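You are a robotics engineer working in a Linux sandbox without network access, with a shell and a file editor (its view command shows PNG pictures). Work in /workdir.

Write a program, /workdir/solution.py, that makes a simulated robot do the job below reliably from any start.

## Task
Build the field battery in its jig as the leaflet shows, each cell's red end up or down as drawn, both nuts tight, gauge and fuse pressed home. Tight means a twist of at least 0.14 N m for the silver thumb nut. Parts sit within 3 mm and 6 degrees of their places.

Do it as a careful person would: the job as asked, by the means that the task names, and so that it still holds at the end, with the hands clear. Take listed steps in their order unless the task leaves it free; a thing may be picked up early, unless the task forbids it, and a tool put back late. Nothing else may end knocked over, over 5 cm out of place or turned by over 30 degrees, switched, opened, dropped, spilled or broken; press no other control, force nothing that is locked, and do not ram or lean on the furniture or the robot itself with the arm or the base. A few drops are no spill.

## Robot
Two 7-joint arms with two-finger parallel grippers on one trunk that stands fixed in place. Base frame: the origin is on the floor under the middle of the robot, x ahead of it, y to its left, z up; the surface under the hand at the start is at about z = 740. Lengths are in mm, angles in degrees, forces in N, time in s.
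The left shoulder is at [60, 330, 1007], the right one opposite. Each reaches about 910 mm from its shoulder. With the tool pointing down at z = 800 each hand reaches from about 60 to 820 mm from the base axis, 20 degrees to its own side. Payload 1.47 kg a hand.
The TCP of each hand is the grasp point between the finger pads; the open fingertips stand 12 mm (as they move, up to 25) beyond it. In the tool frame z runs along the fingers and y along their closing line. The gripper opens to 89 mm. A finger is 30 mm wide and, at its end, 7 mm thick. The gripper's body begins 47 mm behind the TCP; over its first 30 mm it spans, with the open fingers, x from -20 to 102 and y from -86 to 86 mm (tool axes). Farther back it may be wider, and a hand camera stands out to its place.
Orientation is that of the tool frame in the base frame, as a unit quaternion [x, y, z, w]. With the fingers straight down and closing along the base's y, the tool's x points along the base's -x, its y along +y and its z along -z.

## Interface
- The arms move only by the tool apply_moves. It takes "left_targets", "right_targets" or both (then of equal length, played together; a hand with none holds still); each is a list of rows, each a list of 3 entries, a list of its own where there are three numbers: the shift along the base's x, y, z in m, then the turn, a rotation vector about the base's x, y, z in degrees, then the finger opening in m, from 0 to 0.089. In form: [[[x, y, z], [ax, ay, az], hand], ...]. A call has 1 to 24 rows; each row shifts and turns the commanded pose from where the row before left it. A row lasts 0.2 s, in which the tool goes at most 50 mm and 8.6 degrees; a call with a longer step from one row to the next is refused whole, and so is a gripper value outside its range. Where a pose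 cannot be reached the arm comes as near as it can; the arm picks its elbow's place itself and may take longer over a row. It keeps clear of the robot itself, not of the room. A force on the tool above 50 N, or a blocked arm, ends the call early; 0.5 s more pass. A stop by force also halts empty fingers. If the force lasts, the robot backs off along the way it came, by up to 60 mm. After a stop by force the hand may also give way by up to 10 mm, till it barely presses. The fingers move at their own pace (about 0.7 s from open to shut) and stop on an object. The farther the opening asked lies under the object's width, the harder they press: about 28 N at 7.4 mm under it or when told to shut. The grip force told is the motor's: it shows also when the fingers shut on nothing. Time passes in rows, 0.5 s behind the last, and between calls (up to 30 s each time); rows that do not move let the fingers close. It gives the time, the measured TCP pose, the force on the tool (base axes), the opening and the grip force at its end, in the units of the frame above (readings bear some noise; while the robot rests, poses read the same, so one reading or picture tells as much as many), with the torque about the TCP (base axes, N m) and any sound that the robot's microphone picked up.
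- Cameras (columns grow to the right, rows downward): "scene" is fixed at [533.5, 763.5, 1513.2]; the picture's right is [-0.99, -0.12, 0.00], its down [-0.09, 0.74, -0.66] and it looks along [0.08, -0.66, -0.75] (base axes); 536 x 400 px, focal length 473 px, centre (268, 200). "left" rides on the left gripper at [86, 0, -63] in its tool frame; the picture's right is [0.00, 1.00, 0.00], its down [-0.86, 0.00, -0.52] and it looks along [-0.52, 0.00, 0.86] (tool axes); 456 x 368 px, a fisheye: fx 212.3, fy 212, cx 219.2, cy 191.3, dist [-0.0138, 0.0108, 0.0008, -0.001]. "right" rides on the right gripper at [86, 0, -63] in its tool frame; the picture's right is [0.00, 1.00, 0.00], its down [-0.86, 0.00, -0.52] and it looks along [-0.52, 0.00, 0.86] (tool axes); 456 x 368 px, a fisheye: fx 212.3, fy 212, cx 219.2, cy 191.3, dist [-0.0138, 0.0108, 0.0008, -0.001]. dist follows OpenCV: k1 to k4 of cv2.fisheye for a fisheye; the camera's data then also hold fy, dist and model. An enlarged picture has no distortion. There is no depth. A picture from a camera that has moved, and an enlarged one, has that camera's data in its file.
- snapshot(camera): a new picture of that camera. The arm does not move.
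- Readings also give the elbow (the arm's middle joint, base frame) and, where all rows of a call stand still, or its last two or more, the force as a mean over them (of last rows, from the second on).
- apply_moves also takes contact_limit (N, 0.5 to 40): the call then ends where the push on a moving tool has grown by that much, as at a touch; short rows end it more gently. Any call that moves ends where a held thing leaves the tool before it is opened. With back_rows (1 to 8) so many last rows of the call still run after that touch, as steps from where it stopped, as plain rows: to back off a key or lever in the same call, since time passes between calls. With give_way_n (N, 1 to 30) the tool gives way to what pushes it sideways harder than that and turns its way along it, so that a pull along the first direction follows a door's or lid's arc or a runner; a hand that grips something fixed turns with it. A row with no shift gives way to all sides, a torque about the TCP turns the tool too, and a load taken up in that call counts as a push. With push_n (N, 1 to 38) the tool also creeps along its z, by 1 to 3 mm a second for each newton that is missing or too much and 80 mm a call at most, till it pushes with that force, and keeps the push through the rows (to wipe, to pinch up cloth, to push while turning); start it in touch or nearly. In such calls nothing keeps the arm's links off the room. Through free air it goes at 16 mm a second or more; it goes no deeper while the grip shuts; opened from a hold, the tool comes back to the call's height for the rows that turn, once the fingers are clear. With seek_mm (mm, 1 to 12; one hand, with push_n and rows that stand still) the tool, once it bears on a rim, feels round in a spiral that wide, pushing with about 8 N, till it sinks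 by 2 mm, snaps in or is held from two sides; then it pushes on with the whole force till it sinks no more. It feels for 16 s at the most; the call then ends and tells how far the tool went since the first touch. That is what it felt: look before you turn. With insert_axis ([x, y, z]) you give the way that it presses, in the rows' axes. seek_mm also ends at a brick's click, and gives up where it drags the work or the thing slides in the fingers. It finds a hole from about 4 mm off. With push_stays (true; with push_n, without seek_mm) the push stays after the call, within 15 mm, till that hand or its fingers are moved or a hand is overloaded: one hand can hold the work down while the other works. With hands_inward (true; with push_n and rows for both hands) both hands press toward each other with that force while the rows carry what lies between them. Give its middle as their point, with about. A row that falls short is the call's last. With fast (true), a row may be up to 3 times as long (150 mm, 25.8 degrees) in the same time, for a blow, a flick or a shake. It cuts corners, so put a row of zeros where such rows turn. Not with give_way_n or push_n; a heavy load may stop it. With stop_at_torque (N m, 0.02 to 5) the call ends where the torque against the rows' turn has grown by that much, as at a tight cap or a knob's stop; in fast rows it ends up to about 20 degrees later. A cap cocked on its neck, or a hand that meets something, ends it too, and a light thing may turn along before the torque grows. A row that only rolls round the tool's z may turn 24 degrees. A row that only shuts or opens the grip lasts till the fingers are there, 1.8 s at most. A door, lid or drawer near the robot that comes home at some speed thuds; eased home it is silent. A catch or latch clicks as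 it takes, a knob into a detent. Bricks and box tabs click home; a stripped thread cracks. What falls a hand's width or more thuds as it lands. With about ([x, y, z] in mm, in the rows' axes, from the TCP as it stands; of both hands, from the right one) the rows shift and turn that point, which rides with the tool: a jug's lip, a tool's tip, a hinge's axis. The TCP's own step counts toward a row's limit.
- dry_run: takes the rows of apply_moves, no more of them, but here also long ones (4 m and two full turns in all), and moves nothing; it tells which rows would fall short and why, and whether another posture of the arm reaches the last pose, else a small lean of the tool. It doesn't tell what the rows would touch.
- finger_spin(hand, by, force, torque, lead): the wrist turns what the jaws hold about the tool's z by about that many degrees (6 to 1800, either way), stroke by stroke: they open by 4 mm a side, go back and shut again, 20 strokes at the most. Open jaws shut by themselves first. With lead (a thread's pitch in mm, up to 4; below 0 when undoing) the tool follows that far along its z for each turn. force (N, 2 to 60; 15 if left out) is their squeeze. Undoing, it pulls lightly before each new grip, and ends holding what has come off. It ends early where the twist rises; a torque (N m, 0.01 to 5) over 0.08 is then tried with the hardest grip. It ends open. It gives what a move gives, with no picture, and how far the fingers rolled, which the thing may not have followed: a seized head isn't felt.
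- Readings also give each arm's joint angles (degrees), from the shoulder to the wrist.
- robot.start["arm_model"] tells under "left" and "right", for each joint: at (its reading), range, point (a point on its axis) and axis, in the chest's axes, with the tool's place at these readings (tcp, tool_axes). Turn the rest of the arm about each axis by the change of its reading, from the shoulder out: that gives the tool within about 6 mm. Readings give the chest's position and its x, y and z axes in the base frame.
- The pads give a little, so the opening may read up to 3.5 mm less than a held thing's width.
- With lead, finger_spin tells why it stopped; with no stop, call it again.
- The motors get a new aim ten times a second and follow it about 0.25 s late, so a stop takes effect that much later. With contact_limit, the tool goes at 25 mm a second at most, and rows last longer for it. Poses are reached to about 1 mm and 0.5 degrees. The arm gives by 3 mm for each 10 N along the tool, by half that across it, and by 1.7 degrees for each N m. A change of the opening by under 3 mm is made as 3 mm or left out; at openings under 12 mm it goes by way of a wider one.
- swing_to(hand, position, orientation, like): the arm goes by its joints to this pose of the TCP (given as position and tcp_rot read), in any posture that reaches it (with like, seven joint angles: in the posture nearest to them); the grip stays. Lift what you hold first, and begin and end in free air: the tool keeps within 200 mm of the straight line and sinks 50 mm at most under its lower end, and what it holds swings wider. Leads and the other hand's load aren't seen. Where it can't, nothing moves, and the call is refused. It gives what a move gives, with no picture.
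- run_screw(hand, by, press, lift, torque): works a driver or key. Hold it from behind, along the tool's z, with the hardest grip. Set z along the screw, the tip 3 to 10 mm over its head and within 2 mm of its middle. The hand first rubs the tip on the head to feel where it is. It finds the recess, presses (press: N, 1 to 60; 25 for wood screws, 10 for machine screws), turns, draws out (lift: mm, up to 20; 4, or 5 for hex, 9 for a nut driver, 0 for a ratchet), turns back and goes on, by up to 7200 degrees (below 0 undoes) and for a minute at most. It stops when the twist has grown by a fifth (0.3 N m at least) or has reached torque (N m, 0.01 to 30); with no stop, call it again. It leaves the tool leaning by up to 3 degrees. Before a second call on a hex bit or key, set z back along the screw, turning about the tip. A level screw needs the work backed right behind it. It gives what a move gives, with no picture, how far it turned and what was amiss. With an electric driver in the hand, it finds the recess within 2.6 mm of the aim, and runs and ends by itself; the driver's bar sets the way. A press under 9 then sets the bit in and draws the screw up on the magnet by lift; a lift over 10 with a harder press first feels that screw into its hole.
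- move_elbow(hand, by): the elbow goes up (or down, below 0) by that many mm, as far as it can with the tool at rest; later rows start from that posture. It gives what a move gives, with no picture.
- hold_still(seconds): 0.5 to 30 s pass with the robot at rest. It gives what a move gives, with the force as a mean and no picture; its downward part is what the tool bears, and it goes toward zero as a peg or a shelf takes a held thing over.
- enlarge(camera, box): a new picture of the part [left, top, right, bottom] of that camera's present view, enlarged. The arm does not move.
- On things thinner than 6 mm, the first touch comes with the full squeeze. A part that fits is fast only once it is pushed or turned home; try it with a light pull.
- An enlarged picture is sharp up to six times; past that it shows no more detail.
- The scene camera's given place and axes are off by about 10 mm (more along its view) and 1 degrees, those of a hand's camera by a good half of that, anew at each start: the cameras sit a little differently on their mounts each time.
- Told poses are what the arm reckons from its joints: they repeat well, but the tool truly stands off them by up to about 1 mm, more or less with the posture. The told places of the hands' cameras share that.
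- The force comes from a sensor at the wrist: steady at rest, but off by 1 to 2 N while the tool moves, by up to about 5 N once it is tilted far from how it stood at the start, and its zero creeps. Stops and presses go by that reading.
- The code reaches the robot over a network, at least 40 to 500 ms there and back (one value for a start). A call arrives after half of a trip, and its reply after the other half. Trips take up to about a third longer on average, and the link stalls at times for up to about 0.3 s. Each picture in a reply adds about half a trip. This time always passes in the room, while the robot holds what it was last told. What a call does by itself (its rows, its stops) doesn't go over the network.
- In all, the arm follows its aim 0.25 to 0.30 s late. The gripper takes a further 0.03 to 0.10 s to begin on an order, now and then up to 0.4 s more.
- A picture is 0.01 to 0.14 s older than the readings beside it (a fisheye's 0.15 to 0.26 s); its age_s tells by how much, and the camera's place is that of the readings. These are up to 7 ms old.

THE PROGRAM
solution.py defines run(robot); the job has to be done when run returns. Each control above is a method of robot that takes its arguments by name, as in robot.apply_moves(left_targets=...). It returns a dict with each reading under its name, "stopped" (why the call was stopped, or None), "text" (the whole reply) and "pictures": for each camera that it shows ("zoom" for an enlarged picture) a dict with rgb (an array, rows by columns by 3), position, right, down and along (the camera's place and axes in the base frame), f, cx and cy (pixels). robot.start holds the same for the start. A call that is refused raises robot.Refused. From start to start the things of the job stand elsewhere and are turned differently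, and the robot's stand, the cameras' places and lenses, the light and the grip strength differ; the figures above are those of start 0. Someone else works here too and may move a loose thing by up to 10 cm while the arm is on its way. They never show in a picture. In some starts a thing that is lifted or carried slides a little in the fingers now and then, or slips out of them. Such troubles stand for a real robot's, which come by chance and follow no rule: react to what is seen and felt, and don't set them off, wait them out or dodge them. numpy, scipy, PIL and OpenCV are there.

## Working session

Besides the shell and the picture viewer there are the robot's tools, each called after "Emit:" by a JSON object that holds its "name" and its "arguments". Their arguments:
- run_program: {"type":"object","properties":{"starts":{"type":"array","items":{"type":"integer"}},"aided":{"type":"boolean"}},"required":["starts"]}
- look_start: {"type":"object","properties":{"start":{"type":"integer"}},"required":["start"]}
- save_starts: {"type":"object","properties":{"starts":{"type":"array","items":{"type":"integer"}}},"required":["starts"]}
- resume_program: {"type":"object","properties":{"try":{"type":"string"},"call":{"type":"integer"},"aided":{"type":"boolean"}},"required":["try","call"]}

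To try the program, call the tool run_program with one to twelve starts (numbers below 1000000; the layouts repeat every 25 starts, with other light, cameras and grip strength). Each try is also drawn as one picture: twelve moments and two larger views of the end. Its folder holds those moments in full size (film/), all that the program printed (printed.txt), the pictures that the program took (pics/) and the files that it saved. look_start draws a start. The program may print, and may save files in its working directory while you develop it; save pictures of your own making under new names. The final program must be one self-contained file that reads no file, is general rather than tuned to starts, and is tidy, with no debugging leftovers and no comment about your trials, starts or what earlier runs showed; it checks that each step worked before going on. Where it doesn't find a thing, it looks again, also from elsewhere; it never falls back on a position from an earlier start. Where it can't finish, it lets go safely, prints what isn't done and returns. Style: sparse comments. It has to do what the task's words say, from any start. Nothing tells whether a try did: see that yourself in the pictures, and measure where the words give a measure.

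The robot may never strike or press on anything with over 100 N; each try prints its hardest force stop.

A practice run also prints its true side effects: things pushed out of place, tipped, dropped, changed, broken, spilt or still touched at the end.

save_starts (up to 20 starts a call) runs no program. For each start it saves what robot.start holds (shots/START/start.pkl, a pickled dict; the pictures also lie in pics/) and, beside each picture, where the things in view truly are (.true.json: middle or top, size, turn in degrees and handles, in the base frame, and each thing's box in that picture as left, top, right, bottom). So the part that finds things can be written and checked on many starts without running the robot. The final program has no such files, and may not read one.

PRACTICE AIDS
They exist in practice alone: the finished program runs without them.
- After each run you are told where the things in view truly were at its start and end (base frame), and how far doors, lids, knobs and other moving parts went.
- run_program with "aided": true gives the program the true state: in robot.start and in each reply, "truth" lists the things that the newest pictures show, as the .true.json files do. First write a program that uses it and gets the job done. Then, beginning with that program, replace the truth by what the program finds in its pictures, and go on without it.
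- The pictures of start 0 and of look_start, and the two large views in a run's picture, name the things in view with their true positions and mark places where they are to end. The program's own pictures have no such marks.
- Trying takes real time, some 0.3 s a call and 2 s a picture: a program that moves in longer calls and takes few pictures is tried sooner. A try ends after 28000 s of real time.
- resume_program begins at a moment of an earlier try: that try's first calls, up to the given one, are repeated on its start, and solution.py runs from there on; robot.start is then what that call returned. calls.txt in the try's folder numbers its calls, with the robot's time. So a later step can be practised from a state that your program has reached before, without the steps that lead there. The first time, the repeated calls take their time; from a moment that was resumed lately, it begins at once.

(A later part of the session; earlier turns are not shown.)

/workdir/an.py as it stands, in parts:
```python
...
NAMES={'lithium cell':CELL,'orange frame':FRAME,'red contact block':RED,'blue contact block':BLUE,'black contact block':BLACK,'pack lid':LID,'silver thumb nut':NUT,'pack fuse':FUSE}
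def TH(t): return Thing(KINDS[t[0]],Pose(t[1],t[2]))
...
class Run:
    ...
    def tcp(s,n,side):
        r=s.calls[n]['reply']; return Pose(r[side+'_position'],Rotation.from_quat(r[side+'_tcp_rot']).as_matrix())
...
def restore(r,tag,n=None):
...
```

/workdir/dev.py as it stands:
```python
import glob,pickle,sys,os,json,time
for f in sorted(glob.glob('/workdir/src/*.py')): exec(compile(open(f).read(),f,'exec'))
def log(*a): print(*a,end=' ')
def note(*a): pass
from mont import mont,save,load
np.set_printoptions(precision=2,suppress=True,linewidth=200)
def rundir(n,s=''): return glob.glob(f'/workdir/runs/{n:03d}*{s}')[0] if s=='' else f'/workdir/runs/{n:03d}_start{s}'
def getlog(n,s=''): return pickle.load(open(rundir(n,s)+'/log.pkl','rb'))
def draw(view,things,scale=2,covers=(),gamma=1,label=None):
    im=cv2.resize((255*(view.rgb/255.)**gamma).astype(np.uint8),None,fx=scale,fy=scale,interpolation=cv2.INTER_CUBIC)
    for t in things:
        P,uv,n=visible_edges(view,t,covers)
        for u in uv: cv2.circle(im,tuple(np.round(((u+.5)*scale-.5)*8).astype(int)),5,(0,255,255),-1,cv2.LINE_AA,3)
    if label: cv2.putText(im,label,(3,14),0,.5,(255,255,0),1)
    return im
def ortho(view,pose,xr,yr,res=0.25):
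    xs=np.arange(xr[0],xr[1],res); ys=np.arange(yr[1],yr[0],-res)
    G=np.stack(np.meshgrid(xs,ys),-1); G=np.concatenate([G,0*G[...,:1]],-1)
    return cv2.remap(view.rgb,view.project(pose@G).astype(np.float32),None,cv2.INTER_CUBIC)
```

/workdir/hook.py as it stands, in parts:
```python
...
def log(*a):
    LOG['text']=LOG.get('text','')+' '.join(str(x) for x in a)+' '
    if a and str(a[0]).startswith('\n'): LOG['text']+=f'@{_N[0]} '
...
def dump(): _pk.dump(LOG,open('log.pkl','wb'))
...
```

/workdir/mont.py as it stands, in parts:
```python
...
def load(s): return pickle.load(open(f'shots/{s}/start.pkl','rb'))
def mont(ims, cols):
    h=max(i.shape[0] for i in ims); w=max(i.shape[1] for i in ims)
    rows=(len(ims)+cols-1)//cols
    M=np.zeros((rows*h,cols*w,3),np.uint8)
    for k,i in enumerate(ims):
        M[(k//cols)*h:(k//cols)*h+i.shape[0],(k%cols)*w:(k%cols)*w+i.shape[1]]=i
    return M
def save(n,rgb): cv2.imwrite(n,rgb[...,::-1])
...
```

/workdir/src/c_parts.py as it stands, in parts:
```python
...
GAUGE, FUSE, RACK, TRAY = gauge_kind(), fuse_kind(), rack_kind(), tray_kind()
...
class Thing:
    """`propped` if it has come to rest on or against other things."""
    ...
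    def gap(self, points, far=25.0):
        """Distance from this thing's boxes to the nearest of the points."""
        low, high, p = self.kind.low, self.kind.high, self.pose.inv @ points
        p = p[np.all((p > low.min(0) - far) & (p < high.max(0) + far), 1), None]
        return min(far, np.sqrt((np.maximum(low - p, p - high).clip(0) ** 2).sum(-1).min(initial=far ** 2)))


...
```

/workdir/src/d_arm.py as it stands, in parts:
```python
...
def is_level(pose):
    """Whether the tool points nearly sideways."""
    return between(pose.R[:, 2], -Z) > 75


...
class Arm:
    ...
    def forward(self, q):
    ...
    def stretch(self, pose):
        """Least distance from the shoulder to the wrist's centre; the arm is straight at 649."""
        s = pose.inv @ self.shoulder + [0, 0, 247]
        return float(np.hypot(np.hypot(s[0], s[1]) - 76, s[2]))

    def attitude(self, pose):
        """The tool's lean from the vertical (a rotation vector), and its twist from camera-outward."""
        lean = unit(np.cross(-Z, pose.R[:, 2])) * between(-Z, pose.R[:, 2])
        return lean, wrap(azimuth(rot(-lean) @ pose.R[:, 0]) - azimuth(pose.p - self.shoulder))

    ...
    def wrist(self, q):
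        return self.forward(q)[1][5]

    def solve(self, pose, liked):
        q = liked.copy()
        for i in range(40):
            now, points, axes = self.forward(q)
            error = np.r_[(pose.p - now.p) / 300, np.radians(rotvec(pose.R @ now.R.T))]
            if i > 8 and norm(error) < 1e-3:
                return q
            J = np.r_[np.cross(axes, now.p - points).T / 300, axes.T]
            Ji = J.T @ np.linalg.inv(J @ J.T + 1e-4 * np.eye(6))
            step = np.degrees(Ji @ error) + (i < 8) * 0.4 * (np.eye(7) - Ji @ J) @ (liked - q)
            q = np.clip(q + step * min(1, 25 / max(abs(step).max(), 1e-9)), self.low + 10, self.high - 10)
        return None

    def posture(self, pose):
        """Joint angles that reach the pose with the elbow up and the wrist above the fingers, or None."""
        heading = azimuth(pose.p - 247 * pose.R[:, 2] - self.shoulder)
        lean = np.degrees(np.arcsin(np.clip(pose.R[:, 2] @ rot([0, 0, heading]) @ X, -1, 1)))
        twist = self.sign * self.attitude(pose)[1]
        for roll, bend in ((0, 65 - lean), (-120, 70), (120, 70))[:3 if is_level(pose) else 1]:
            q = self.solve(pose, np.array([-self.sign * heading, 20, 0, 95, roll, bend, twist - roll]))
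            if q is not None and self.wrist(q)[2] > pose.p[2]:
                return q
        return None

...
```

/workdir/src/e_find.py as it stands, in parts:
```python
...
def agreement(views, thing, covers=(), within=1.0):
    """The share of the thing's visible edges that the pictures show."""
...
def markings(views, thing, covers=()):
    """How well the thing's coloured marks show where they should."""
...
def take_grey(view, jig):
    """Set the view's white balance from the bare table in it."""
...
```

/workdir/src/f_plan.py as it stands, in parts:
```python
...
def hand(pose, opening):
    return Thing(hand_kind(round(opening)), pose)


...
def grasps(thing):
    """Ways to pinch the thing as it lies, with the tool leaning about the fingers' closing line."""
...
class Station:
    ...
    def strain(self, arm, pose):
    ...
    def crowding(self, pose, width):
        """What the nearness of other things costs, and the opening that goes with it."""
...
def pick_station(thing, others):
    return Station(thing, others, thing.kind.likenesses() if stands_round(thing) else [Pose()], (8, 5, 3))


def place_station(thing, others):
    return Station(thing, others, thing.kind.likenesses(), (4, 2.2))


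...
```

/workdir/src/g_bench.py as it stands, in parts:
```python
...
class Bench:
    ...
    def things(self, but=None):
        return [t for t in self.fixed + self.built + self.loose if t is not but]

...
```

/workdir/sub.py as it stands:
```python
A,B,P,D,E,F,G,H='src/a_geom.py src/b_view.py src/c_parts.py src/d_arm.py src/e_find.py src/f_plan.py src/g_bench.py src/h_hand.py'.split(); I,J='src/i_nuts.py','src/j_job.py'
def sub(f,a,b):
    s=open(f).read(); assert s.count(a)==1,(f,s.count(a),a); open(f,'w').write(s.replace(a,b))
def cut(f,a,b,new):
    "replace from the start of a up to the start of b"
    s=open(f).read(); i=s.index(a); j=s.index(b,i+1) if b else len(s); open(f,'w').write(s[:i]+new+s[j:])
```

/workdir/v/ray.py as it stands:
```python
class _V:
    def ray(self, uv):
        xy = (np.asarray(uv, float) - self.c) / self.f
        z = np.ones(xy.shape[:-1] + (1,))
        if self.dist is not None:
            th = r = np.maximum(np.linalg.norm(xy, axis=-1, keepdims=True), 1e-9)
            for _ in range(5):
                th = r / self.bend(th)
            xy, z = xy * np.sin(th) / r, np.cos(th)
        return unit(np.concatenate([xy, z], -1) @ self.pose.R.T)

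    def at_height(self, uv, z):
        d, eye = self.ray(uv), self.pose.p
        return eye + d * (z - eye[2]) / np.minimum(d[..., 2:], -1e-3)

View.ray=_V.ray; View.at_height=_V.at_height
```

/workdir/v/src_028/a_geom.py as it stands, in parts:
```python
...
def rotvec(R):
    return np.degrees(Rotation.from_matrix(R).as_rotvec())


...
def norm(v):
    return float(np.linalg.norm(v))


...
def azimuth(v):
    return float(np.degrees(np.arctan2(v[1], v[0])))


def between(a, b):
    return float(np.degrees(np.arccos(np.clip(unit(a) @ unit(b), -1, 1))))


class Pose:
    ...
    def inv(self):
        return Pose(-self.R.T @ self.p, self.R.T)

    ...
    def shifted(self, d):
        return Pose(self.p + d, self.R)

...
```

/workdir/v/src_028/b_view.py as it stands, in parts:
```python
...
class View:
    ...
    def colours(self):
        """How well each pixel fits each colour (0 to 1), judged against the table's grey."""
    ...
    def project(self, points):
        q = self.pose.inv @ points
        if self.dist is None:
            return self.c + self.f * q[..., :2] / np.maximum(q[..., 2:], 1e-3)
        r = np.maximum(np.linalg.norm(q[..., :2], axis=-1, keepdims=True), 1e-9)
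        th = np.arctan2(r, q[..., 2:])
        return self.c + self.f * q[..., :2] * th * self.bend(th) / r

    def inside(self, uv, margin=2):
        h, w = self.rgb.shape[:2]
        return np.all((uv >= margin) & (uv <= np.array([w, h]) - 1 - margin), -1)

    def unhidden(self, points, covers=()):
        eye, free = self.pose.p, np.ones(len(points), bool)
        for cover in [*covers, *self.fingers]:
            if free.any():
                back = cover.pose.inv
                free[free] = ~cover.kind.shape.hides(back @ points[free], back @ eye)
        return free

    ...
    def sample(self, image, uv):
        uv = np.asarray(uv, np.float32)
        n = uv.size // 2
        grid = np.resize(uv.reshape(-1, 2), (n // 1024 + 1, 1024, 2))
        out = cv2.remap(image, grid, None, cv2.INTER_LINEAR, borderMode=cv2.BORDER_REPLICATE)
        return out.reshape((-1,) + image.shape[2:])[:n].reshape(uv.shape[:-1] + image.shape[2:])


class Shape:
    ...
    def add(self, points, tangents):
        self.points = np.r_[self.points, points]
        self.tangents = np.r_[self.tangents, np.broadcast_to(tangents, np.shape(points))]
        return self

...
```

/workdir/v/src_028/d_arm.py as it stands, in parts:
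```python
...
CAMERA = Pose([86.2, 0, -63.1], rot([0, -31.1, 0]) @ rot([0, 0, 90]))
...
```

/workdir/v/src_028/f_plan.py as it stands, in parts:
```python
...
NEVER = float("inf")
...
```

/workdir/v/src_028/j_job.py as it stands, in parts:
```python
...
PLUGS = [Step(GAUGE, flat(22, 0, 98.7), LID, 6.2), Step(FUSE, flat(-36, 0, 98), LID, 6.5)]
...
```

```bash
cd /workdir && cat v/o1.txt | tail -2; cat > t34.py <<'E'
from an import *
r=Run(28,51); b=restore(r,'step18')
print(r.log['text'].split('\n')[-6:])
st=PLUGS[1]; goal=Thing(FUSE,b.jig.pose@st.seat); arm=b.arms[1]
# what was used
for n,c in r.calls.items():
    R=c.get('reply',{})
    if 'left_position' in R and n>[m for m in r.marks if m['tag']=='step18'][0]['n']:
        p=r.tcp(n,'left')
        if is_level(p) and p.p[2]<860: print(n,p.p.round(),p.R[:,2].round(2),R['left_joint angles'],R['left_elbow'],arm.wrist(np.array(R['left_joint angles'])).round(),'leant' in R.get('text','')); last=p
thing=[t for t in b.loose if t.kind is FUSE][0]; others=b.things(but=thing)
place=place_station(goal,others)
seen=set()
for g in grasps(thing):
    for k,pose in enumerate(place.poses):
        p=pose@g.hold; s=place.strain(arm,p)
        key=(tuple(p.R[:,2].round(2)),tuple(p.R[:,0].round(1)))
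        if key in seen: continue
        seen.add(key)
        if p.R[2,2]<0.02 and (p@CAMERA.p)[2]>p.p[2]:
            q=arm.posture(p)
            print(key,round(arm.stretch(p)),round(arm.attitude(p)[1]),s,place.crowding(p,g.width),None if q is None else (q.round(),arm.wrist(q).round()))
E
python t34.py 2>&1 | cut -c1-260 | tail -40
```

```text
7 025_start7: ceR2 ceR3 ceR2 ceR3 ceR1 ceR4 ceH0R3 ceH0R6 frR2 reR4 blR4 blR5 liR5 nuR2 nuL4(40/40) gaR4 fuL5(0/90) w160 w160  21s
8 025_start8: ceR3 ceL3 ceR2 ceL3 ceR3 ceL4 ceH0R3 ceH0R5 frR3 reR6 blR5 blR5 liR6 nuL3 nuL4 gaR3 fuR15(0/90) w110 w160  21s
['pick gauge left 1.7 tilt 0 @663 s0.98 r1.19 s0.97 s0.90 s0.76 m0.94 a0.80 m0.95 a0.84 10.8:1/0 9.3:4/1 8.8:7/1 8.1:11/3 7.8:13/2 6.6:15/3 6.6:14/1 3.7:14/1 3.7:16/2 3.7:17/1 3.7:19/1 3.6:20/2 s0.80 6.0:4/2 6.0:8/2 5.9:13/4 5.9:17/5 5.8:19/3 5.8:20/3 5.8:21/2
Traceback (most recent call last):
  File "/workdir/t34.py", line 11, in <module>
    thing=[t for t in b.loose if t.kind is FUSE][0]; others=b.things(but=thing)
          ~~~~~~~~~~~~~~~~~~~~~~~~~~~~~~~~~~~~~~^^^
IndexError: list index out of range
```

```bash
cd /workdir && sed -i "s/step18/step17/g; s/^print(r.log.*//" t34.py && python t34.py 2>&1 | cut -c1-260 | tail -40; cat v/o1.txt | tail -2
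```

```text
((np.float64(-0.42), np.float64(-0.27), np.float64(-0.87)), (np.float64(0.7), np.float64(0.5), np.float64(-0.5))) 601 19 inf (inf, np.float64(19.0)) (array([-19.,  46.,   3.,  67.,   6.,  96.,  15.]), array([ 625.,  507., 1110.]))
((np.float64(0.42), np.float64(0.27), np.float64(-0.87)), (np.float64(-0.7), np.float64(-0.5), np.float64(-0.5))) 316 -159 inf (inf, np.float64(19.0)) (array([  -4.,    4.,  -10.,  141.,  -53.,   10., -112.]), array([ 383.,  413., 1059.]))
((np.float64(-0.29), np.float64(-0.18), np.float64(-0.94)), (np.float64(0.8), np.float64(0.5), np.float64(-0.3))) 558 19 0.03543886551625374 (inf, np.float64(19.0)) (array([-18.,  35.,   2.,  84.,   5.,  80.,  15.]), array([ 586.,  482., 1119.]))
((np.float64(0.29), np.float64(0.18), np.float64(-0.94)), (np.float64(-0.8), np.float64(-0.5), np.float64(-0.3))) 354 -160 inf (inf, np.float64(19.0)) (array([  -7.,    5.,   -4.,  137.,  -19.,   21., -142.]), array([ 404.,  398., 1073.]))
((np.float64(-0.73), np.float64(-0.46), np.float64(-0.5)), (np.float64(-0.4), np.float64(-0.3), np.float64(0.9))) 710 -161 inf (inf, np.float64(19.0)) None
((np.float64(0.73), np.float64(0.46), np.float64(-0.5)), (np.float64(0.4), np.float64(0.3), np.float64(0.9))) 261 21 0.04261782813626971 (inf, np.float64(19.0)) (array([ 58.,  40., -55., 155.,  21., -43.,  35.]), array([312., 336., 918.]))
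((np.float64(-0.79), np.float64(-0.5), np.float64(-0.34)), (np.float64(-0.3), np.float64(-0.2), np.float64(0.9))) 737 -161 inf (inf, np.float64(19.0)) None
((np.float64(0.79), np.float64(0.5), np.float64(-0.34)), (np.float64(0.3), np.float64(0.2), np.float64(0.9))) 261 21 0.042514586394568975 (inf, np.float64(19.0)) (array([ 45.,  45., -37., 152.,  35., -60.,  28.]), array([309., 325., 868.]))
((np.float64(-0.83), np.float64(-0.53), np.float64(-0.17)), (np.float64(-0.1), np.float64(-0.1), np.float64(1.0))) 759 -161 inf (inf, np.float64(19.0)) None
((np.float64(0.83), np.float64(0.53), np.float64(-0.17)), (np.float64(0.1), np.float64(0.1), np.float64(1.0))) 263 21 0.04226524170306853 (inf, np.float64(19.0)) None
((np.float64(-0.84), np.float64(-0.53), np.float64(-0.09)), (np.float64(-0.1), np.float64(-0.0), np.float64(1.0))) 768 -161 inf (inf, np.float64(19.0)) None
((np.float64(0.84), np.float64(0.53), np.float64(-0.09)), (np.float64(0.1), np.float64(0.0), np.float64(1.0))) 265 21 0.04208904193133464 (inf, np.float64(19.0)) None
((np.float64(-0.84), np.float64(-0.54), np.float64(-0.0)), (np.float64(-0.0), np.float64(-0.0), np.float64(1.0))) 775 -161 inf (inf, np.float64(19.0)) None
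((np.float64(0.84), np.float64(0.54), np.float64(-0.0)), (np.float64(0.0), np.float64(0.0), np.float64(1.0))) 270 20 0.04188097285238666 (inf, np.float64(19.0)) None
8 025_start8: ceR3 ceL3 ceR2 ceL3 ceR3 ceL4 ceH0R3 ceH0R5 frR3 reR6 blR5 blR5 liR6 nuL3 nuL4 gaR3 fuR15(0/90) w110 w160  21s
9 028_start59: ceL3 ceL2 ceL2 ceL2 ceR3 ceL4 ceH0R4 ceH0R6 frR3 reL7 blR6 blR5 liR6 nuL3 nuL4  FAIL there is no way to bring a gauge to its place 26s
```

```bash
cd /workdir && cat > t34.py <<'E'
from an import *
r=Run(28,51); b=restore(r,'step17')
st=PLUGS[1]; goal=Thing(FUSE,b.jig.pose@st.seat); arm=b.arms[1]
f=lambda v:' '.join(f'{x:.0f}' for x in v)
for n,c in r.calls.items():
    R=c.get('reply',{})
    if 'left_position' in R and n>[m for m in r.marks if m['tag']=='step17'][0]['n']:
        p=r.tcp(n,'left')
        if is_level(p) and n%4==0: print(n,f(p.p),p.R[:,2].round(2),f(R['left_joint angles']),'|',f(R['left_elbow']),'|',f(arm.wrist(np.array(R['left_joint angles']))),'leant' in R.get('text','')); last=p
thing=[t for t in b.loose if t.kind is FUSE][0]; others=b.things(but=thing)
place=place_station(goal,others)
res={}
for g in grasps(thing):
    for k,pose in enumerate(place.poses):
        p=pose@g.hold; s=place.strain(arm,p)
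        key=(round(between(p.R[:,2],-Z)),round(azimuth(p.R[:,2])),round(p.R[2,0],1),g.width)
        if s<NEVER:
            c=place.crowding(p,g.width)[0]
            if key not in res or c<res[key][0]: res[key]=(c,s,p)
for key,(c,s,p) in sorted(res.items()):
    q=arm.posture(p); print(key,round(c,1),round(s,1),round(arm.stretch(p)),None if q is None else f(q)+' | '+f(arm.wrist(q)))
print(arm.low,arm.high)
E
python t34.py 2>&1 | cut -c1-200 | tail -50
```

```text
756 548 433 878 [0.84 0.55 0.  ] -11 17 15 153 -144 84 172 | 194 343 1273 | 333 310 952 False
760 548 434 874 [0.85 0.53 0.  ] -12 18 15 153 -145 84 172 | 197 344 1271 | 332 313 948 False
764 548 434 870 [0.85 0.53 0.02] -11 20 15 152 -145 87 173 | 207 346 1265 | 332 312 939 False
768 548 434 866 [0.85 0.53 0.03] -11 21 14 152 -146 89 174 | 213 346 1262 | 332 311 933 False
772 548 434 863 [0.85 0.53 0.03] -11 22 14 152 -146 89 174 | 217 347 1260 | 331 310 929 False
776 548 434 862 [0.84 0.53 0.03] -11 22 14 152 -145 90 174 | 217 346 1259 | 331 310 929 False
(20, -148, np.float64(-0.3), np.float64(19.0)) 0.2 0.0 560 -18 34 2 84 5 81 15 | 585 482 1128
(60, 32, np.float64(0.9), np.float64(19.0)) inf 0.0 261 58 40 -55 155 21 -43 35 | 312 336 918
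(70, 32, np.float64(0.9), np.float64(19.0)) inf 0.0 261 45 45 -37 152 35 -60 28 | 309 325 868
(80, 32, np.float64(1.0), np.float64(19.0)) inf 0.0 263 None
(85, 32, np.float64(1.0), np.float64(19.0)) 3.0 0.0 260 None
(90, 32, np.float64(1.0), np.float64(19.0)) 0.3 0.0 264 None
[-175. -116. -175.   -3. -175.  -95. -175.] [175. 118. 175. 181. 175. 178. 175.]
```

```bash
cd /workdir && cat >> t34.py <<'E'
p=res[[k for k in res if k[0]==90][0]][2]
print(arm.attitude(p))
for liked in ([-11,17,15,153,-144,84,172],[-11,17,15,153,-144,84,150],[-20,20,0,95,-120,70,141],[-20,20,0,95,120,70,-99],[0,20,0,140,-150,70,160],[0,20,0,140,150,70,-130],[0,20,0,140,-90,70,110],[0,20,0,140,90,70,-70]):
    q=arm.solve(p,np.array(liked,float)); print(liked,None if q is None else f(q)+' | '+f(arm.wrist(q))+' | '+f(arm.forward(q)[1][3]))
rng=np.random.default_rng(0); S=[]
for i in range(150):
    q=arm.solve(p,np.r_[rng.uniform(-60,60),rng.uniform(0,50),rng.uniform(-60,60),140,rng.uniform(-160,160),rng.uniform(-80,120),rng.uniform(-160,160)])
    if q is not None: S.append(q)
S.sort(key=lambda q:q[2])
for q in S[::max(1,len(S)//22)]: print(f(q),'|',f(arm.wrist(q)),'|',f(arm.forward(q)[1][3]))
E
python t34.py 2>&1 | cut -c1-200 | tail -34
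```

```text
[-20, 20, 0, 95, 120, 70, -99] None
[0, 20, 0, 140, -150, 70, 160] None
[0, 20, 0, 140, 150, 70, -130] None
[0, 20, 0, 140, -90, 70, 110] None
[0, 20, 0, 140, 90, 70, -70] None
92 -78 -116 155 165 100 112 | 300 360 895 | 118 619 1047
86 72 -70 144 -130 34 -140 | 364 260 925 | 129 50 1080
87 108 -61 154 28 -38 97 | 297 364 875 | 120 62 892
82 101 -59 152 37 -42 84 | 297 364 858 | 142 56 924
69 40 -58 149 -132 60 -164 | 349 283 939 | 176 152 1215
68 38 -57 149 -132 61 -165 | 348 284 939 | 178 158 1219
78 95 -57 151 43 -46 75 | 298 363 846 | 164 56 952
69 83 -52 148 49 -56 59 | 303 356 827 | 206 71 1008
56 71 -44 145 51 -68 45 | 309 346 812 | 252 111 1066
53 69 -42 145 50 -70 42 | 310 344 810 | 260 120 1076
43 62 -34 143 49 -78 34 | 315 336 803 | 284 161 1105
41 61 -32 143 48 -80 32 | 316 335 802 | 288 169 1110
41 61 -32 143 48 -80 32 | 316 335 802 | 289 170 1111
37 59 -29 142 48 -82 29 | 318 332 800 | 295 185 1118
37 59 -29 142 48 -82 29 | 318 332 800 | 295 185 1118
34 58 -26 142 47 -84 27 | 319 330 798 | 300 198 1123
32 57 -25 142 46 -85 26 | 320 329 798 | 302 203 1125
-40 25 41 154 -151 92 163 | 326 320 939 | 204 407 1256
-43 26 43 154 -152 93 162 | 325 321 938 | 203 414 1254
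-51 30 50 154 -155 95 158 | 322 325 936 | 201 441 1245
-94 90 62 154 156 95 101 | 298 364 881 | 86 625 980
-88 78 64 155 165 100 112 | 300 360 895 | 118 619 1047
-88 78 64 155 165 100 112 | 300 360 895 | 118 619 1047
-90 -86 108 142 -134 24 -127 | 370 249 912 | 110 36 1011
-95 -105 120 153 33 -40 90 | 297 365 866 | 131 58 908
-97 -103 121 153 35 -41 87 | 297 365 862 | 137 57 917
-108 -88 126 149 48 -52 64 | 301 358 833 | 191 63 988
-109 -87 127 149 48 -53 63 | 301 358 832 | 195 65 993
-123 -72 136 145 51 -67 46 | 309 347 813 | 250 107 1063
```

```bash
cd /workdir && python - <<'E'
from sub import *
cut(D,'    def solve(self','    def posture(self','''    def solve(self, pose, liked):
        q, low, high = liked.copy(), self.low + 10, self.high - 10
        for i in range(40):
            now, points, axes = self.forward(q)
            error = np.r_[(pose.p - now.p) / 300, np.radians(rotvec(pose.R @ now.R.T))]
            if i > 8 and norm(error) < 1e-3:
                return q
            J = np.r_[np.cross(axes, now.p - points).T / 300, axes.T] * (i < 12 or (low < q) & (q < high))
            Ji = J.T @ np.linalg.inv(J @ J.T + 1e-4 * np.eye(6))
            step = np.degrees(Ji @ error) + (i < 8) * 0.4 * (np.eye(7) - Ji @ J) @ (liked - q)
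            q = np.clip(q + step * min(1, 25 / max(abs(step).max(), 1e-9)), low, high)
        return None

''')
E
python t34.py 2>&1 | cut -c1-200 | sed -n 7,22p
cat > t35.py <<'E'
from an import *
r=Run(28,59); b=restore(r,'step17')
f=lambda v:' '.join(f'{x:.0f}' for x in v)
st=PLUGS[0]; goal=Thing(GAUGE,b.jig.pose@st.seat)
thing=[t for t in b.loose if t.kind is GAUGE][0]; others=b.things(but=thing)
print(b.frame.inv@thing.pose,b.frame.inv@b.leaflet.pose)
pick=pick_station(thing,others)
for arm in b.arms:
  res={}
  for g in grasps(thing):
    p=thing.pose@g.hold; key=(round(between(p.R[:,2],-Z)),round(azimuth(p.R[:,2])) if between(p.R[:,2],-Z)>1 else 0,round(p.yaw),g.width)
    s=pick.strain(arm,p); gap=hand(p,g.width+6).gap(pick.cloud,10)
    if key not in res or gap>res[key][0]: res[key]=(gap,s,arm.stretch(p),arm.stretch(p.shifted(Z*128)),arm.attitude(p)[1],pick.crowding(p,g.width)[0])
  for k,v in sorted(res.items()):
    if v[0]>0.3: print(arm.side,k,np.round(v,1))
E
python t35.py | cut -c1-200 | head -50
```

```text
(20, -148, np.float64(-0.3), np.float64(19.0)) 0.2 0.0 560 -18 34 2 84 5 81 15 | 585 482 1128
(60, 32, np.float64(0.9), np.float64(19.0)) inf 0.0 261 58 40 -55 155 21 -43 35 | 312 336 918
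(70, 32, np.float64(0.9), np.float64(19.0)) inf 0.0 261 45 45 -37 152 35 -60 28 | 309 325 868
(80, 32, np.float64(1.0), np.float64(19.0)) inf 0.0 263 -31 17 32 152 -146 74 165 | 339 325 962
(85, 32, np.float64(1.0), np.float64(19.0)) 3.0 0.0 260 -33 18 35 153 -147 81 165 | 332 321 958
(90, 32, np.float64(1.0), np.float64(19.0)) 0.3 0.0 264 -34 23 35 153 -149 90 165 | 327 317 939
[-175. -116. -175.   -3. -175.  -95. -175.] [175. 118. 175. 181. 175. 178. 175.]
(array([ 48.31, -75.94,   0.  ]), 20.46484127775895)
[-11, 17, 15, 153, -144, 84, 172] -34 23 35 153 -149 90 165 | 327 317 939 | 204 390 1260
[-11, 17, 15, 153, -144, 84, 150] -34 23 35 153 -149 90 165 | 327 317 939 | 204 390 1260
[-20, 20, 0, 95, -120, 70, 141] -34 23 35 153 -149 90 165 | 327 317 939 | 204 390 1260
[-20, 20, 0, 95, 120, 70, -99] None
[0, 20, 0, 140, -150, 70, 160] -34 23 35 153 -149 90 165 | 327 317 939 | 204 390 1260
[0, 20, 0, 140, 150, 70, -130] None
[0, 20, 0, 140, -90, 70, 110] -34 23 35 153 -149 90 165 | 327 317 939 | 204 390 1260
[0, 20, 0, 140, 90, 70, -70] NoneTraceback (most recent call last):
  File "/workdir/t35.py", line 2, in <module>
    r=Run(28,59); b=restore(r,'step17')
                    ~~~~~~~^^^^^^^^^^^^
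  File "/workdir/an.py", line 52, in restore
    m=[m for m in r.marks if m['tag']==tag][-1]; st=m['state']
      ~~~~~~~~~~~~~~~~~~~~~~~~~~~~~~~~~~~~~^^^^
IndexError: list index out of range
```

```bash
cd /workdir && sed -i "s/step17/step16/" t35.py && python t35.py | cut -c1-200 | head -50
```

```text
[124.1, 73.3, 0.0] [0.0, 0.0, -62.6] [0.0, 135.0, 0.0] [-30.0, -0.0, 0.0]
right (0, 0, -165, np.float64(26.0)) [   3.8    inf  635.   650.7 -179.3    1.1]
right (0, 0, -75, np.float64(40.0)) [  9.1   inf 635.  650.4 -89.3   0.1]
right (0, 0, 15, np.float64(26.0)) [  3.8   inf 635.  650.7   0.7   1.1]
right (5, -165, -165, np.float64(26.0)) [   7.6    inf  657.9  674.3 -179.3    0.5]
right (5, -165, 15, np.float64(26.0)) [  1.5   inf 657.9 674.3   0.7   2.8]
right (5, -75, -75, np.float64(40.0)) [  6.1   inf 635.1 650.6 -89.4   0.3]
right (5, 105, -75, np.float64(40.0)) [  9.6   inf 635.6 651.2 -89.2   0.1]
right (10, -165, -165, np.float64(26.0)) [   9.8    inf  680.7  697.5 -179.3    0.2]
right (10, -75, -75, np.float64(40.0)) [  2.4   inf 635.8 651.  -89.4   1.6]
right (10, 105, -75, np.float64(40.0)) [ 10.    inf 636.9 652.1 -89.2   0. ]
right (10, 105, 105, np.float64(40.0)) [ 10.    inf 636.9 652.1  90.8   0. ]
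right (15, -165, -165, np.float64(26.0)) [  10.     inf  702.9  719.6 -179.3    0. ]
right (15, 105, 105, np.float64(40.0)) [ 10.    inf 638.7 653.3  90.8   0. ]
right (20, -165, -165, np.float64(26.0)) [  10.     inf  724.9  741.2 -179.3    0. ]
right (20, 105, -75, np.float64(40.0)) [ 10.    inf 641.  654.6 -89.3   0. ]
right (20, 105, 105, np.float64(40.0)) [ 10.    inf 641.  654.6  90.7   0. ]
right (30, -165, -165, np.float64(26.0)) [  10.     inf  770.9  785.4 -179.3    0. ]
right (30, 105, -75, np.float64(40.0)) [ 10.    inf 647.7 658.2 -89.2   0. ]
right (30, 105, 105, np.float64(40.0)) [ 10.    inf 647.7 658.2  90.8   0. ]
right (40, 105, 105, np.float64(40.0)) [ 10.    inf 656.8 663.1  91.    0. ]
right (45, 105, 105, np.float64(40.0)) [ 10.    inf 662.2 665.8  91.2   0.2]
right (50, 105, 105, np.float64(40.0)) [  5.1   inf 668.1 668.9  91.3   0.5]
left (0, 0, -165, np.float64(26.0)) [   3.8    inf  769.6  782.6 -130.     1.1]
left (0, 0, -75, np.float64(40.0)) [  9.1   inf 769.6 782.4 -40.    0.1]
left (0, 0, 15, np.float64(26.0)) [  3.8   inf 769.6 782.6  50.    1.1]
left (5, -165, -165, np.float64(26.0)) [   7.6    inf  784.4  797.9 -130.1    0.5]
left (5, -165, 15, np.float64(26.0)) [  1.5   inf 784.4 797.9  49.9   2.8]
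left (5, -75, -75, np.float64(40.0)) [  6.1   inf 752.8 765.  -40.1   0.3]
left (5, 105, -75, np.float64(40.0)) [  9.6   inf 787.1 800.5 -40.    0.1]
left (10, -165, -165, np.float64(26.0)) [   9.8    inf  799.4  813.1 -130.1    0.2]
left (10, -75, -75, np.float64(40.0)) [  2.4   inf 736.9 748.3 -40.1   1.6]
left (10, 105, -75, np.float64(40.0)) [ 10.    inf 804.7 818.3 -40.    0. ]
left (10, 105, 105, np.float64(40.0)) [ 10.    inf 804.7 818.3 140.    0. ]
left (15, -165, -165, np.float64(26.0)) [  10.     inf  814.1  827.6 -130.1    0. ]
left (15, 105, 105, np.float64(40.0)) [ 10.    inf 821.8 835.4 140.    0. ]
left (20, -165, -165, np.float64(26.0)) [  10.     inf  828.9  841.9 -130.1    0. ]
left (20, 105, -75, np.float64(40.0)) [ 10.    inf 839.  852.2 -40.    0. ]
left (20, 105, 105, np.float64(40.0)) [ 10.    inf 839.  852.2 140.    0. ]
left (30, -165, -165, np.float64(26.0)) [  10.     inf  860.4  871.5 -130.1    0. ]
left (30, 105, -75, np.float64(40.0)) [ 10.    inf 875.5 886.8 -40.    0. ]
left (30, 105, 105, np.float64(40.0)) [ 10.    inf 875.5 886.8 140.    0. ]
left (40, 105, 105, np.float64(40.0)) [ 10.    inf 911.9 920.3 140.1   0. ]
left (45, 105, 105, np.float64(40.0)) [ 10.    inf 929.4 936.1 140.2   0.2]
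left (50, 105, 105, np.float64(40.0)) [  5.1   inf 946.4 951.  140.3   0.5]
```

```bash
cd /workdir && cat > t36.py <<'E'
"first sights: agreement and markings per colour"
from an import *
import collections
def per(view,thing,covers):
    shown={}
    for point,colour in thing.kind.marks:
        p=thing.pose@[point]; uv=view.project(p)
        if view.inside(uv)[0] and view.unhidden(p,[thing,*covers])[0]: shown.setdefault(colour,[]).append(view.sample(view.colours[colour],uv)[0])
    return {c:float(np.mean(s)) for c,s in shown.items()}
R=collections.defaultdict(list)
for d in sorted(glob.glob('runs/02[578]_*')):
    r=Run(int(d[5:8]),int(d.split('start')[-1])); ms=[m for m in r.marks if m['state']]
    if not ms: continue
    frame=Pose(*ms[0]['state']['frame']); last=-99
    for f in r.fits:
        if tuple(f['slack'] or ())!=(5,5,0,0,0,5): continue
        n=f['views'][0]; v=r.V[n]; t=TH(f['after'])
        if norm((Pose(*v['tcp'])@CAMERA.p)-t.middle)<140: continue
        view=take_grey(r.view(n),frame); cov=[TH(c) for c in f['covers']]
        T=[u for u in r.calls[n]['reply'].get('truth',[]) if NAMES.get(u['name']) is t.kind]
        e=min([norm(t.middle-u['centre']) for u in T],default=-1)
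        injig=norm((frame.inv@t.middle)[:2]/[100,40])<1.2
        R[t.kind.name+(' J' if injig else '')].append((agreement([view],t,cov,2),markings([view],t,cov),per(view,t,cov),d[5:],n,e,t.pose.R[2,2],view.grey))
pickle.dump(dict(R),open('v/first.pkl','wb'))
for k,L in R.items():
    good=[x for x in L if x[5]<6]; m=lambda x:np.mean(list(x[2].values())) if x[2] else .5
    print(k,len(L),'agree',np.percentile([x[0] for x in good],[0,5,50]).round(2),'marks',np.percentile([x[1] for x in good],[0,5,50]).round(2),'percol',np.percentile([m(x) for x in good],[0,5,50]).round(2))
    for x in sorted(good,key=m)[:2]+[x for x in L if x[5]>=6][:5]: print('     ',f'{x[0]:.2f} {x[1]:.2f}',{c:round(v,2) for c,v in x[2].items()},x[3],x[4],f'e{x[5]:.0f} z{x[6]:.0f}')
E
time python t36.py
```

```text
cell 491 agree [0.51 0.71 0.9 ] marks [0.04 0.37 0.59] percol [0.04 0.33 0.6 ]
      0.83 0.04 {'red': 0.07, 'teal': 0.0} 025_start20 252 e1 z1
      0.87 0.16 {'red': 0.21, 'teal': 0.06} 028_start68 261 e1 z1
      0.75 0.67 {'red': 1.0, 'teal': 0.38} 025_start6 114 e6 z1
      0.69 0.30 {'grey': 0.0, 'red': 0.67, 'teal': 0.32} 028_start60 223 e32 z0
      0.68 0.42 {'grey': 0.0, 'red': 0.0, 'teal': 0.71} 028_start66 315 e7 z0
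      0.71 0.57 {'red': 0.0, 'teal': 0.82, 'grey': 0.0} 028_start66 321 e7 z0
      0.64 0.33 {'grey': 0.0, 'red': 0.0, 'teal': 0.59} 028_start66 327 e8 z0
frame 24 agree [0.91 0.92 0.96] marks [0.91 0.94 1.  ] percol [0.91 0.94 1.  ]
      0.96 0.91 {'orange': 0.91} 025_start15 335 e2 z1
      0.98 0.94 {'orange': 0.94} 028_start54 318 e1 z1
      0.26 0.50 {'orange': 0.5} 028_start67 392 e51 z1
red block 35 agree [0.74 0.85 0.96] marks [0.71 0.86 1.  ] percol [0.79 0.86 1.  ]
      0.86 0.71 {'red': 0.57, 'bright': 1.0} 028_start67 433 e0 z1
      0.96 0.87 {'red': 1.0, 'bright': 0.6} 028_start54 373 e1 z1
      0.02 0.00 {'red': 0.0, 'bright': 0.01} 025_start23 305 e62 z1
      0.02 0.00 {'red': 0.0, 'bright': 0.0} 028_start64 344 e76 z1
blue block 34 agree [0.62 0.72 0.98] marks [1. 1. 1.] percol [1. 1. 1.]
      0.98 1.00 {'blue': 1.0} 025_start11 365 e1 z1
      0.97 1.00 {'blue': 1.0} 025_start15 394 e2 z1
      0.13 0.50 {'blue': 0.5} 028_start63 359 e31 z1
black block 21 agree [0.82 0.91 0.97] marks [0.58 0.59 0.69] percol [0.56 0.57 0.64]
      0.91 0.58 {'black': 0.63, 'bright': 0.5} 025_start5 366 e2 z1
      0.97 0.59 {'black': 0.64, 'bright': 0.5} 025_start23 364 e1 z1
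lid 26 agree [0.83 0.9  0.94] marks [0.07 0.1  0.49] percol [0.07 0.1  0.49]
      0.98 0.07 {'red': 0.07} 025_start15 1363 e5 z1
      0.95 0.10 {'red': 0.1} 025_start15 704 e5 z1
nut 69 agree [0.65 0.71 0.9 ] marks [0.23 0.51 0.92] percol [0.23 0.51 0.92]
      0.74 0.23 {'black': 0.23} 025_start6 548 e2 z1
      0.79 0.47 {'black': 0.47} 025_start21 474 e2 z1
nut J 111 agree [0.6  0.64 0.73] marks [0.   0.   0.62] percol [0.   0.   0.62]
      0.87 0.00 {'black': 0.0} 028_start51 797 e2 z1
      0.93 0.00 {'black': 0.0} 028_start51 798 e2 z1
      0.55 1.00 {'black': 1.0} 025_start21 659 e9 z1
gauge 42 agree [0.5  0.62 0.89] marks [0.25 0.52 1.  ] percol [0.25 0.52 1.  ]
      0.67 0.25 {'bright': 0.25} 025_start11 730 e-1 z1
      0.87 0.37 {'bright': 0.37} 028_start54 787 e-1 z1
fuse 49 agree [0.22 0.44 0.91] marks [0.53 0.81 1.  ] percol [0.4  0.71 1.  ]
      0.95 0.53 {'yellow': 0.8, 'grey': 0.0} 028_start67 885 e1 z0
      0.91 0.76 {'yellow': 1.0, 'grey': 0.29} 028_start63 837 e1 z0
      0.11 0.20 {'yellow': 0.0, 'grey': 1.0} 027_start45 137 e56 z0
cell J 88 agree [0.67 0.72 0.93] marks [0.28 0.53 0.74] percol [0.28 0.48 0.66]
      0.93 0.28 {'red': 0.47, 'teal': 0.09} 028_start59 79 e1 z1
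      0.87 0.60 {'grey': 0.0, 'teal': 0.93, 'red': 0.0} 028_start52 392 e1 z-1
      0.71 0.47 {'grey': 0.0, 'teal': 0.78} 028_start60 245 e21 z-1
      0.29 0.23 {'red': 0.0, 'grey': 0.75, 'teal': 0.0} 028_start66 309 e30 z-1
frame J 10 agree [0.89 0.9  0.95] marks [0.5 0.5 0.5] percol [0.5 0.5 0.5]
      0.92 0.50 {} 028_start52 421 e2 z1
      0.95 0.50 {} 028_start53 332 e1 z1
red block J 10 agree [0.81 0.82 0.93] marks [0.66 0.67 0.97] percol [0.75 0.75 0.98]
      0.96 0.66 {'red': 0.5, 'bright': 1.0} 028_start67 452 e2 z1
      0.95 0.67 {'red': 0.5, 'bright': 1.0} 028_start59 369 e1 z1
blue block J 10 agree [0.55 0.58 0.97] marks [1. 1. 1.] percol [1. 1. 1.]
      0.97 1.00 {'blue': 1.0} 028_start51 361 e1 z1
      0.97 1.00 {'blue': 1.0} 028_start52 469 e2 z1
black block J 10 agree [0.78 0.79 0.94] marks [0.61 0.62 0.67] percol [0.59 0.59 0.63]
      0.94 0.61 {'black': 0.67, 'bright': 0.5} 028_start54 443 e1 z1
      0.94 0.62 {'black': 0.68, 'bright': 0.5} 028_start67 498 e1 z1
lid J 10 agree [0.92 0.93 0.95] marks [0.38 0.45 0.79] percol [0.38 0.45 0.79]
      0.97 0.38 {'red': 0.38} 028_start54 468 e5 z1
      0.94 0.54 {'red': 0.54} 028_start67 523 e5 z1
fuse J 18 agree [0.76 0.77 0.94] marks [0.88 0.98 1.  ] percol [0.88 0.98 1.  ]
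      0.78 0.88 {'yellow': 0.88} 028_start51 800 e2 z1
      0.95 1.00 {'yellow': 1.0} 028_start51 780 e2 z1
gauge J 17 agree [0.76 0.79 0.92] marks [0.  0.3 1. ] percol [0.  0.3 1. ]
      0.80 0.00 {'bright': 0.0} 028_start64 799 e-1 z1
      0.85 0.38 {'bright': 0.38} 028_start67 858 e-1 z1
real	1m7.858s
user	1m6.137s
sys	0m1.986s
```

```bash
cd /workdir && cat > t37.py <<'E'
from an import *
ims=[]
for run,s,n in((25,20,252),(28,68,261),(28,59,79),(28,52,392),(28,60,223),(28,66,315),(28,60,245),(25,6,114)):
    r=Run(run,s); v=r.view(n); f=[f for f in r.fits if n in f['views']][-1]
    im=draw(v,[TH(f['after'])],1,[TH(c) for c in f['covers']],label=f'{s}/{n}'); ims.append(cv2.resize(im,(300,int(300*im.shape[0]/im.shape[1]))))
    print(take_grey(v,Pose(*[m for m in r.marks if m['state']][0]['state']['frame'])).grey)
save('v/z.png',mont(ims,4))
R=pickle.load(open('v/first.pkl','rb'))
for z in(1,-1,0):
    L=[x for x in R['cell']+R['cell J'] if round(x[6])==z and x[5]<6]
    print(z,len(L),{c:np.percentile([x[2][c] for x in L if c in x[2]],[0,5,25,50]).round(2) for c in('red','teal','grey') if any(c in x[2] for x in L)})
E
python t37.py
```

```text
[61.5 57.5 52.5]
[59. 58. 53.]
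[70. 72. 74.]
[71. 76. 84.]
[80.  76.5 74. ]
[80. 80. 81.]
[51.5 47.5 48. ]
[76.5 75.  74. ]
1 394 {'red': array([0.07, 0.58, 0.8 , 0.86]), 'teal': array([0.  , 0.04, 0.29, 0.42])}
-1 147 {'red': array([0., 0., 0., 0.]), 'teal': array([0.  , 0.  , 0.11, 0.26]), 'grey': array([0., 1., 1., 1.])}
0 31 {'red': array([0.  , 0.17, 0.41, 0.46]), 'teal': array([0.29, 0.37, 0.48, 0.56]), 'grey': array([0.24, 0.29, 0.83, 0.99])}
```

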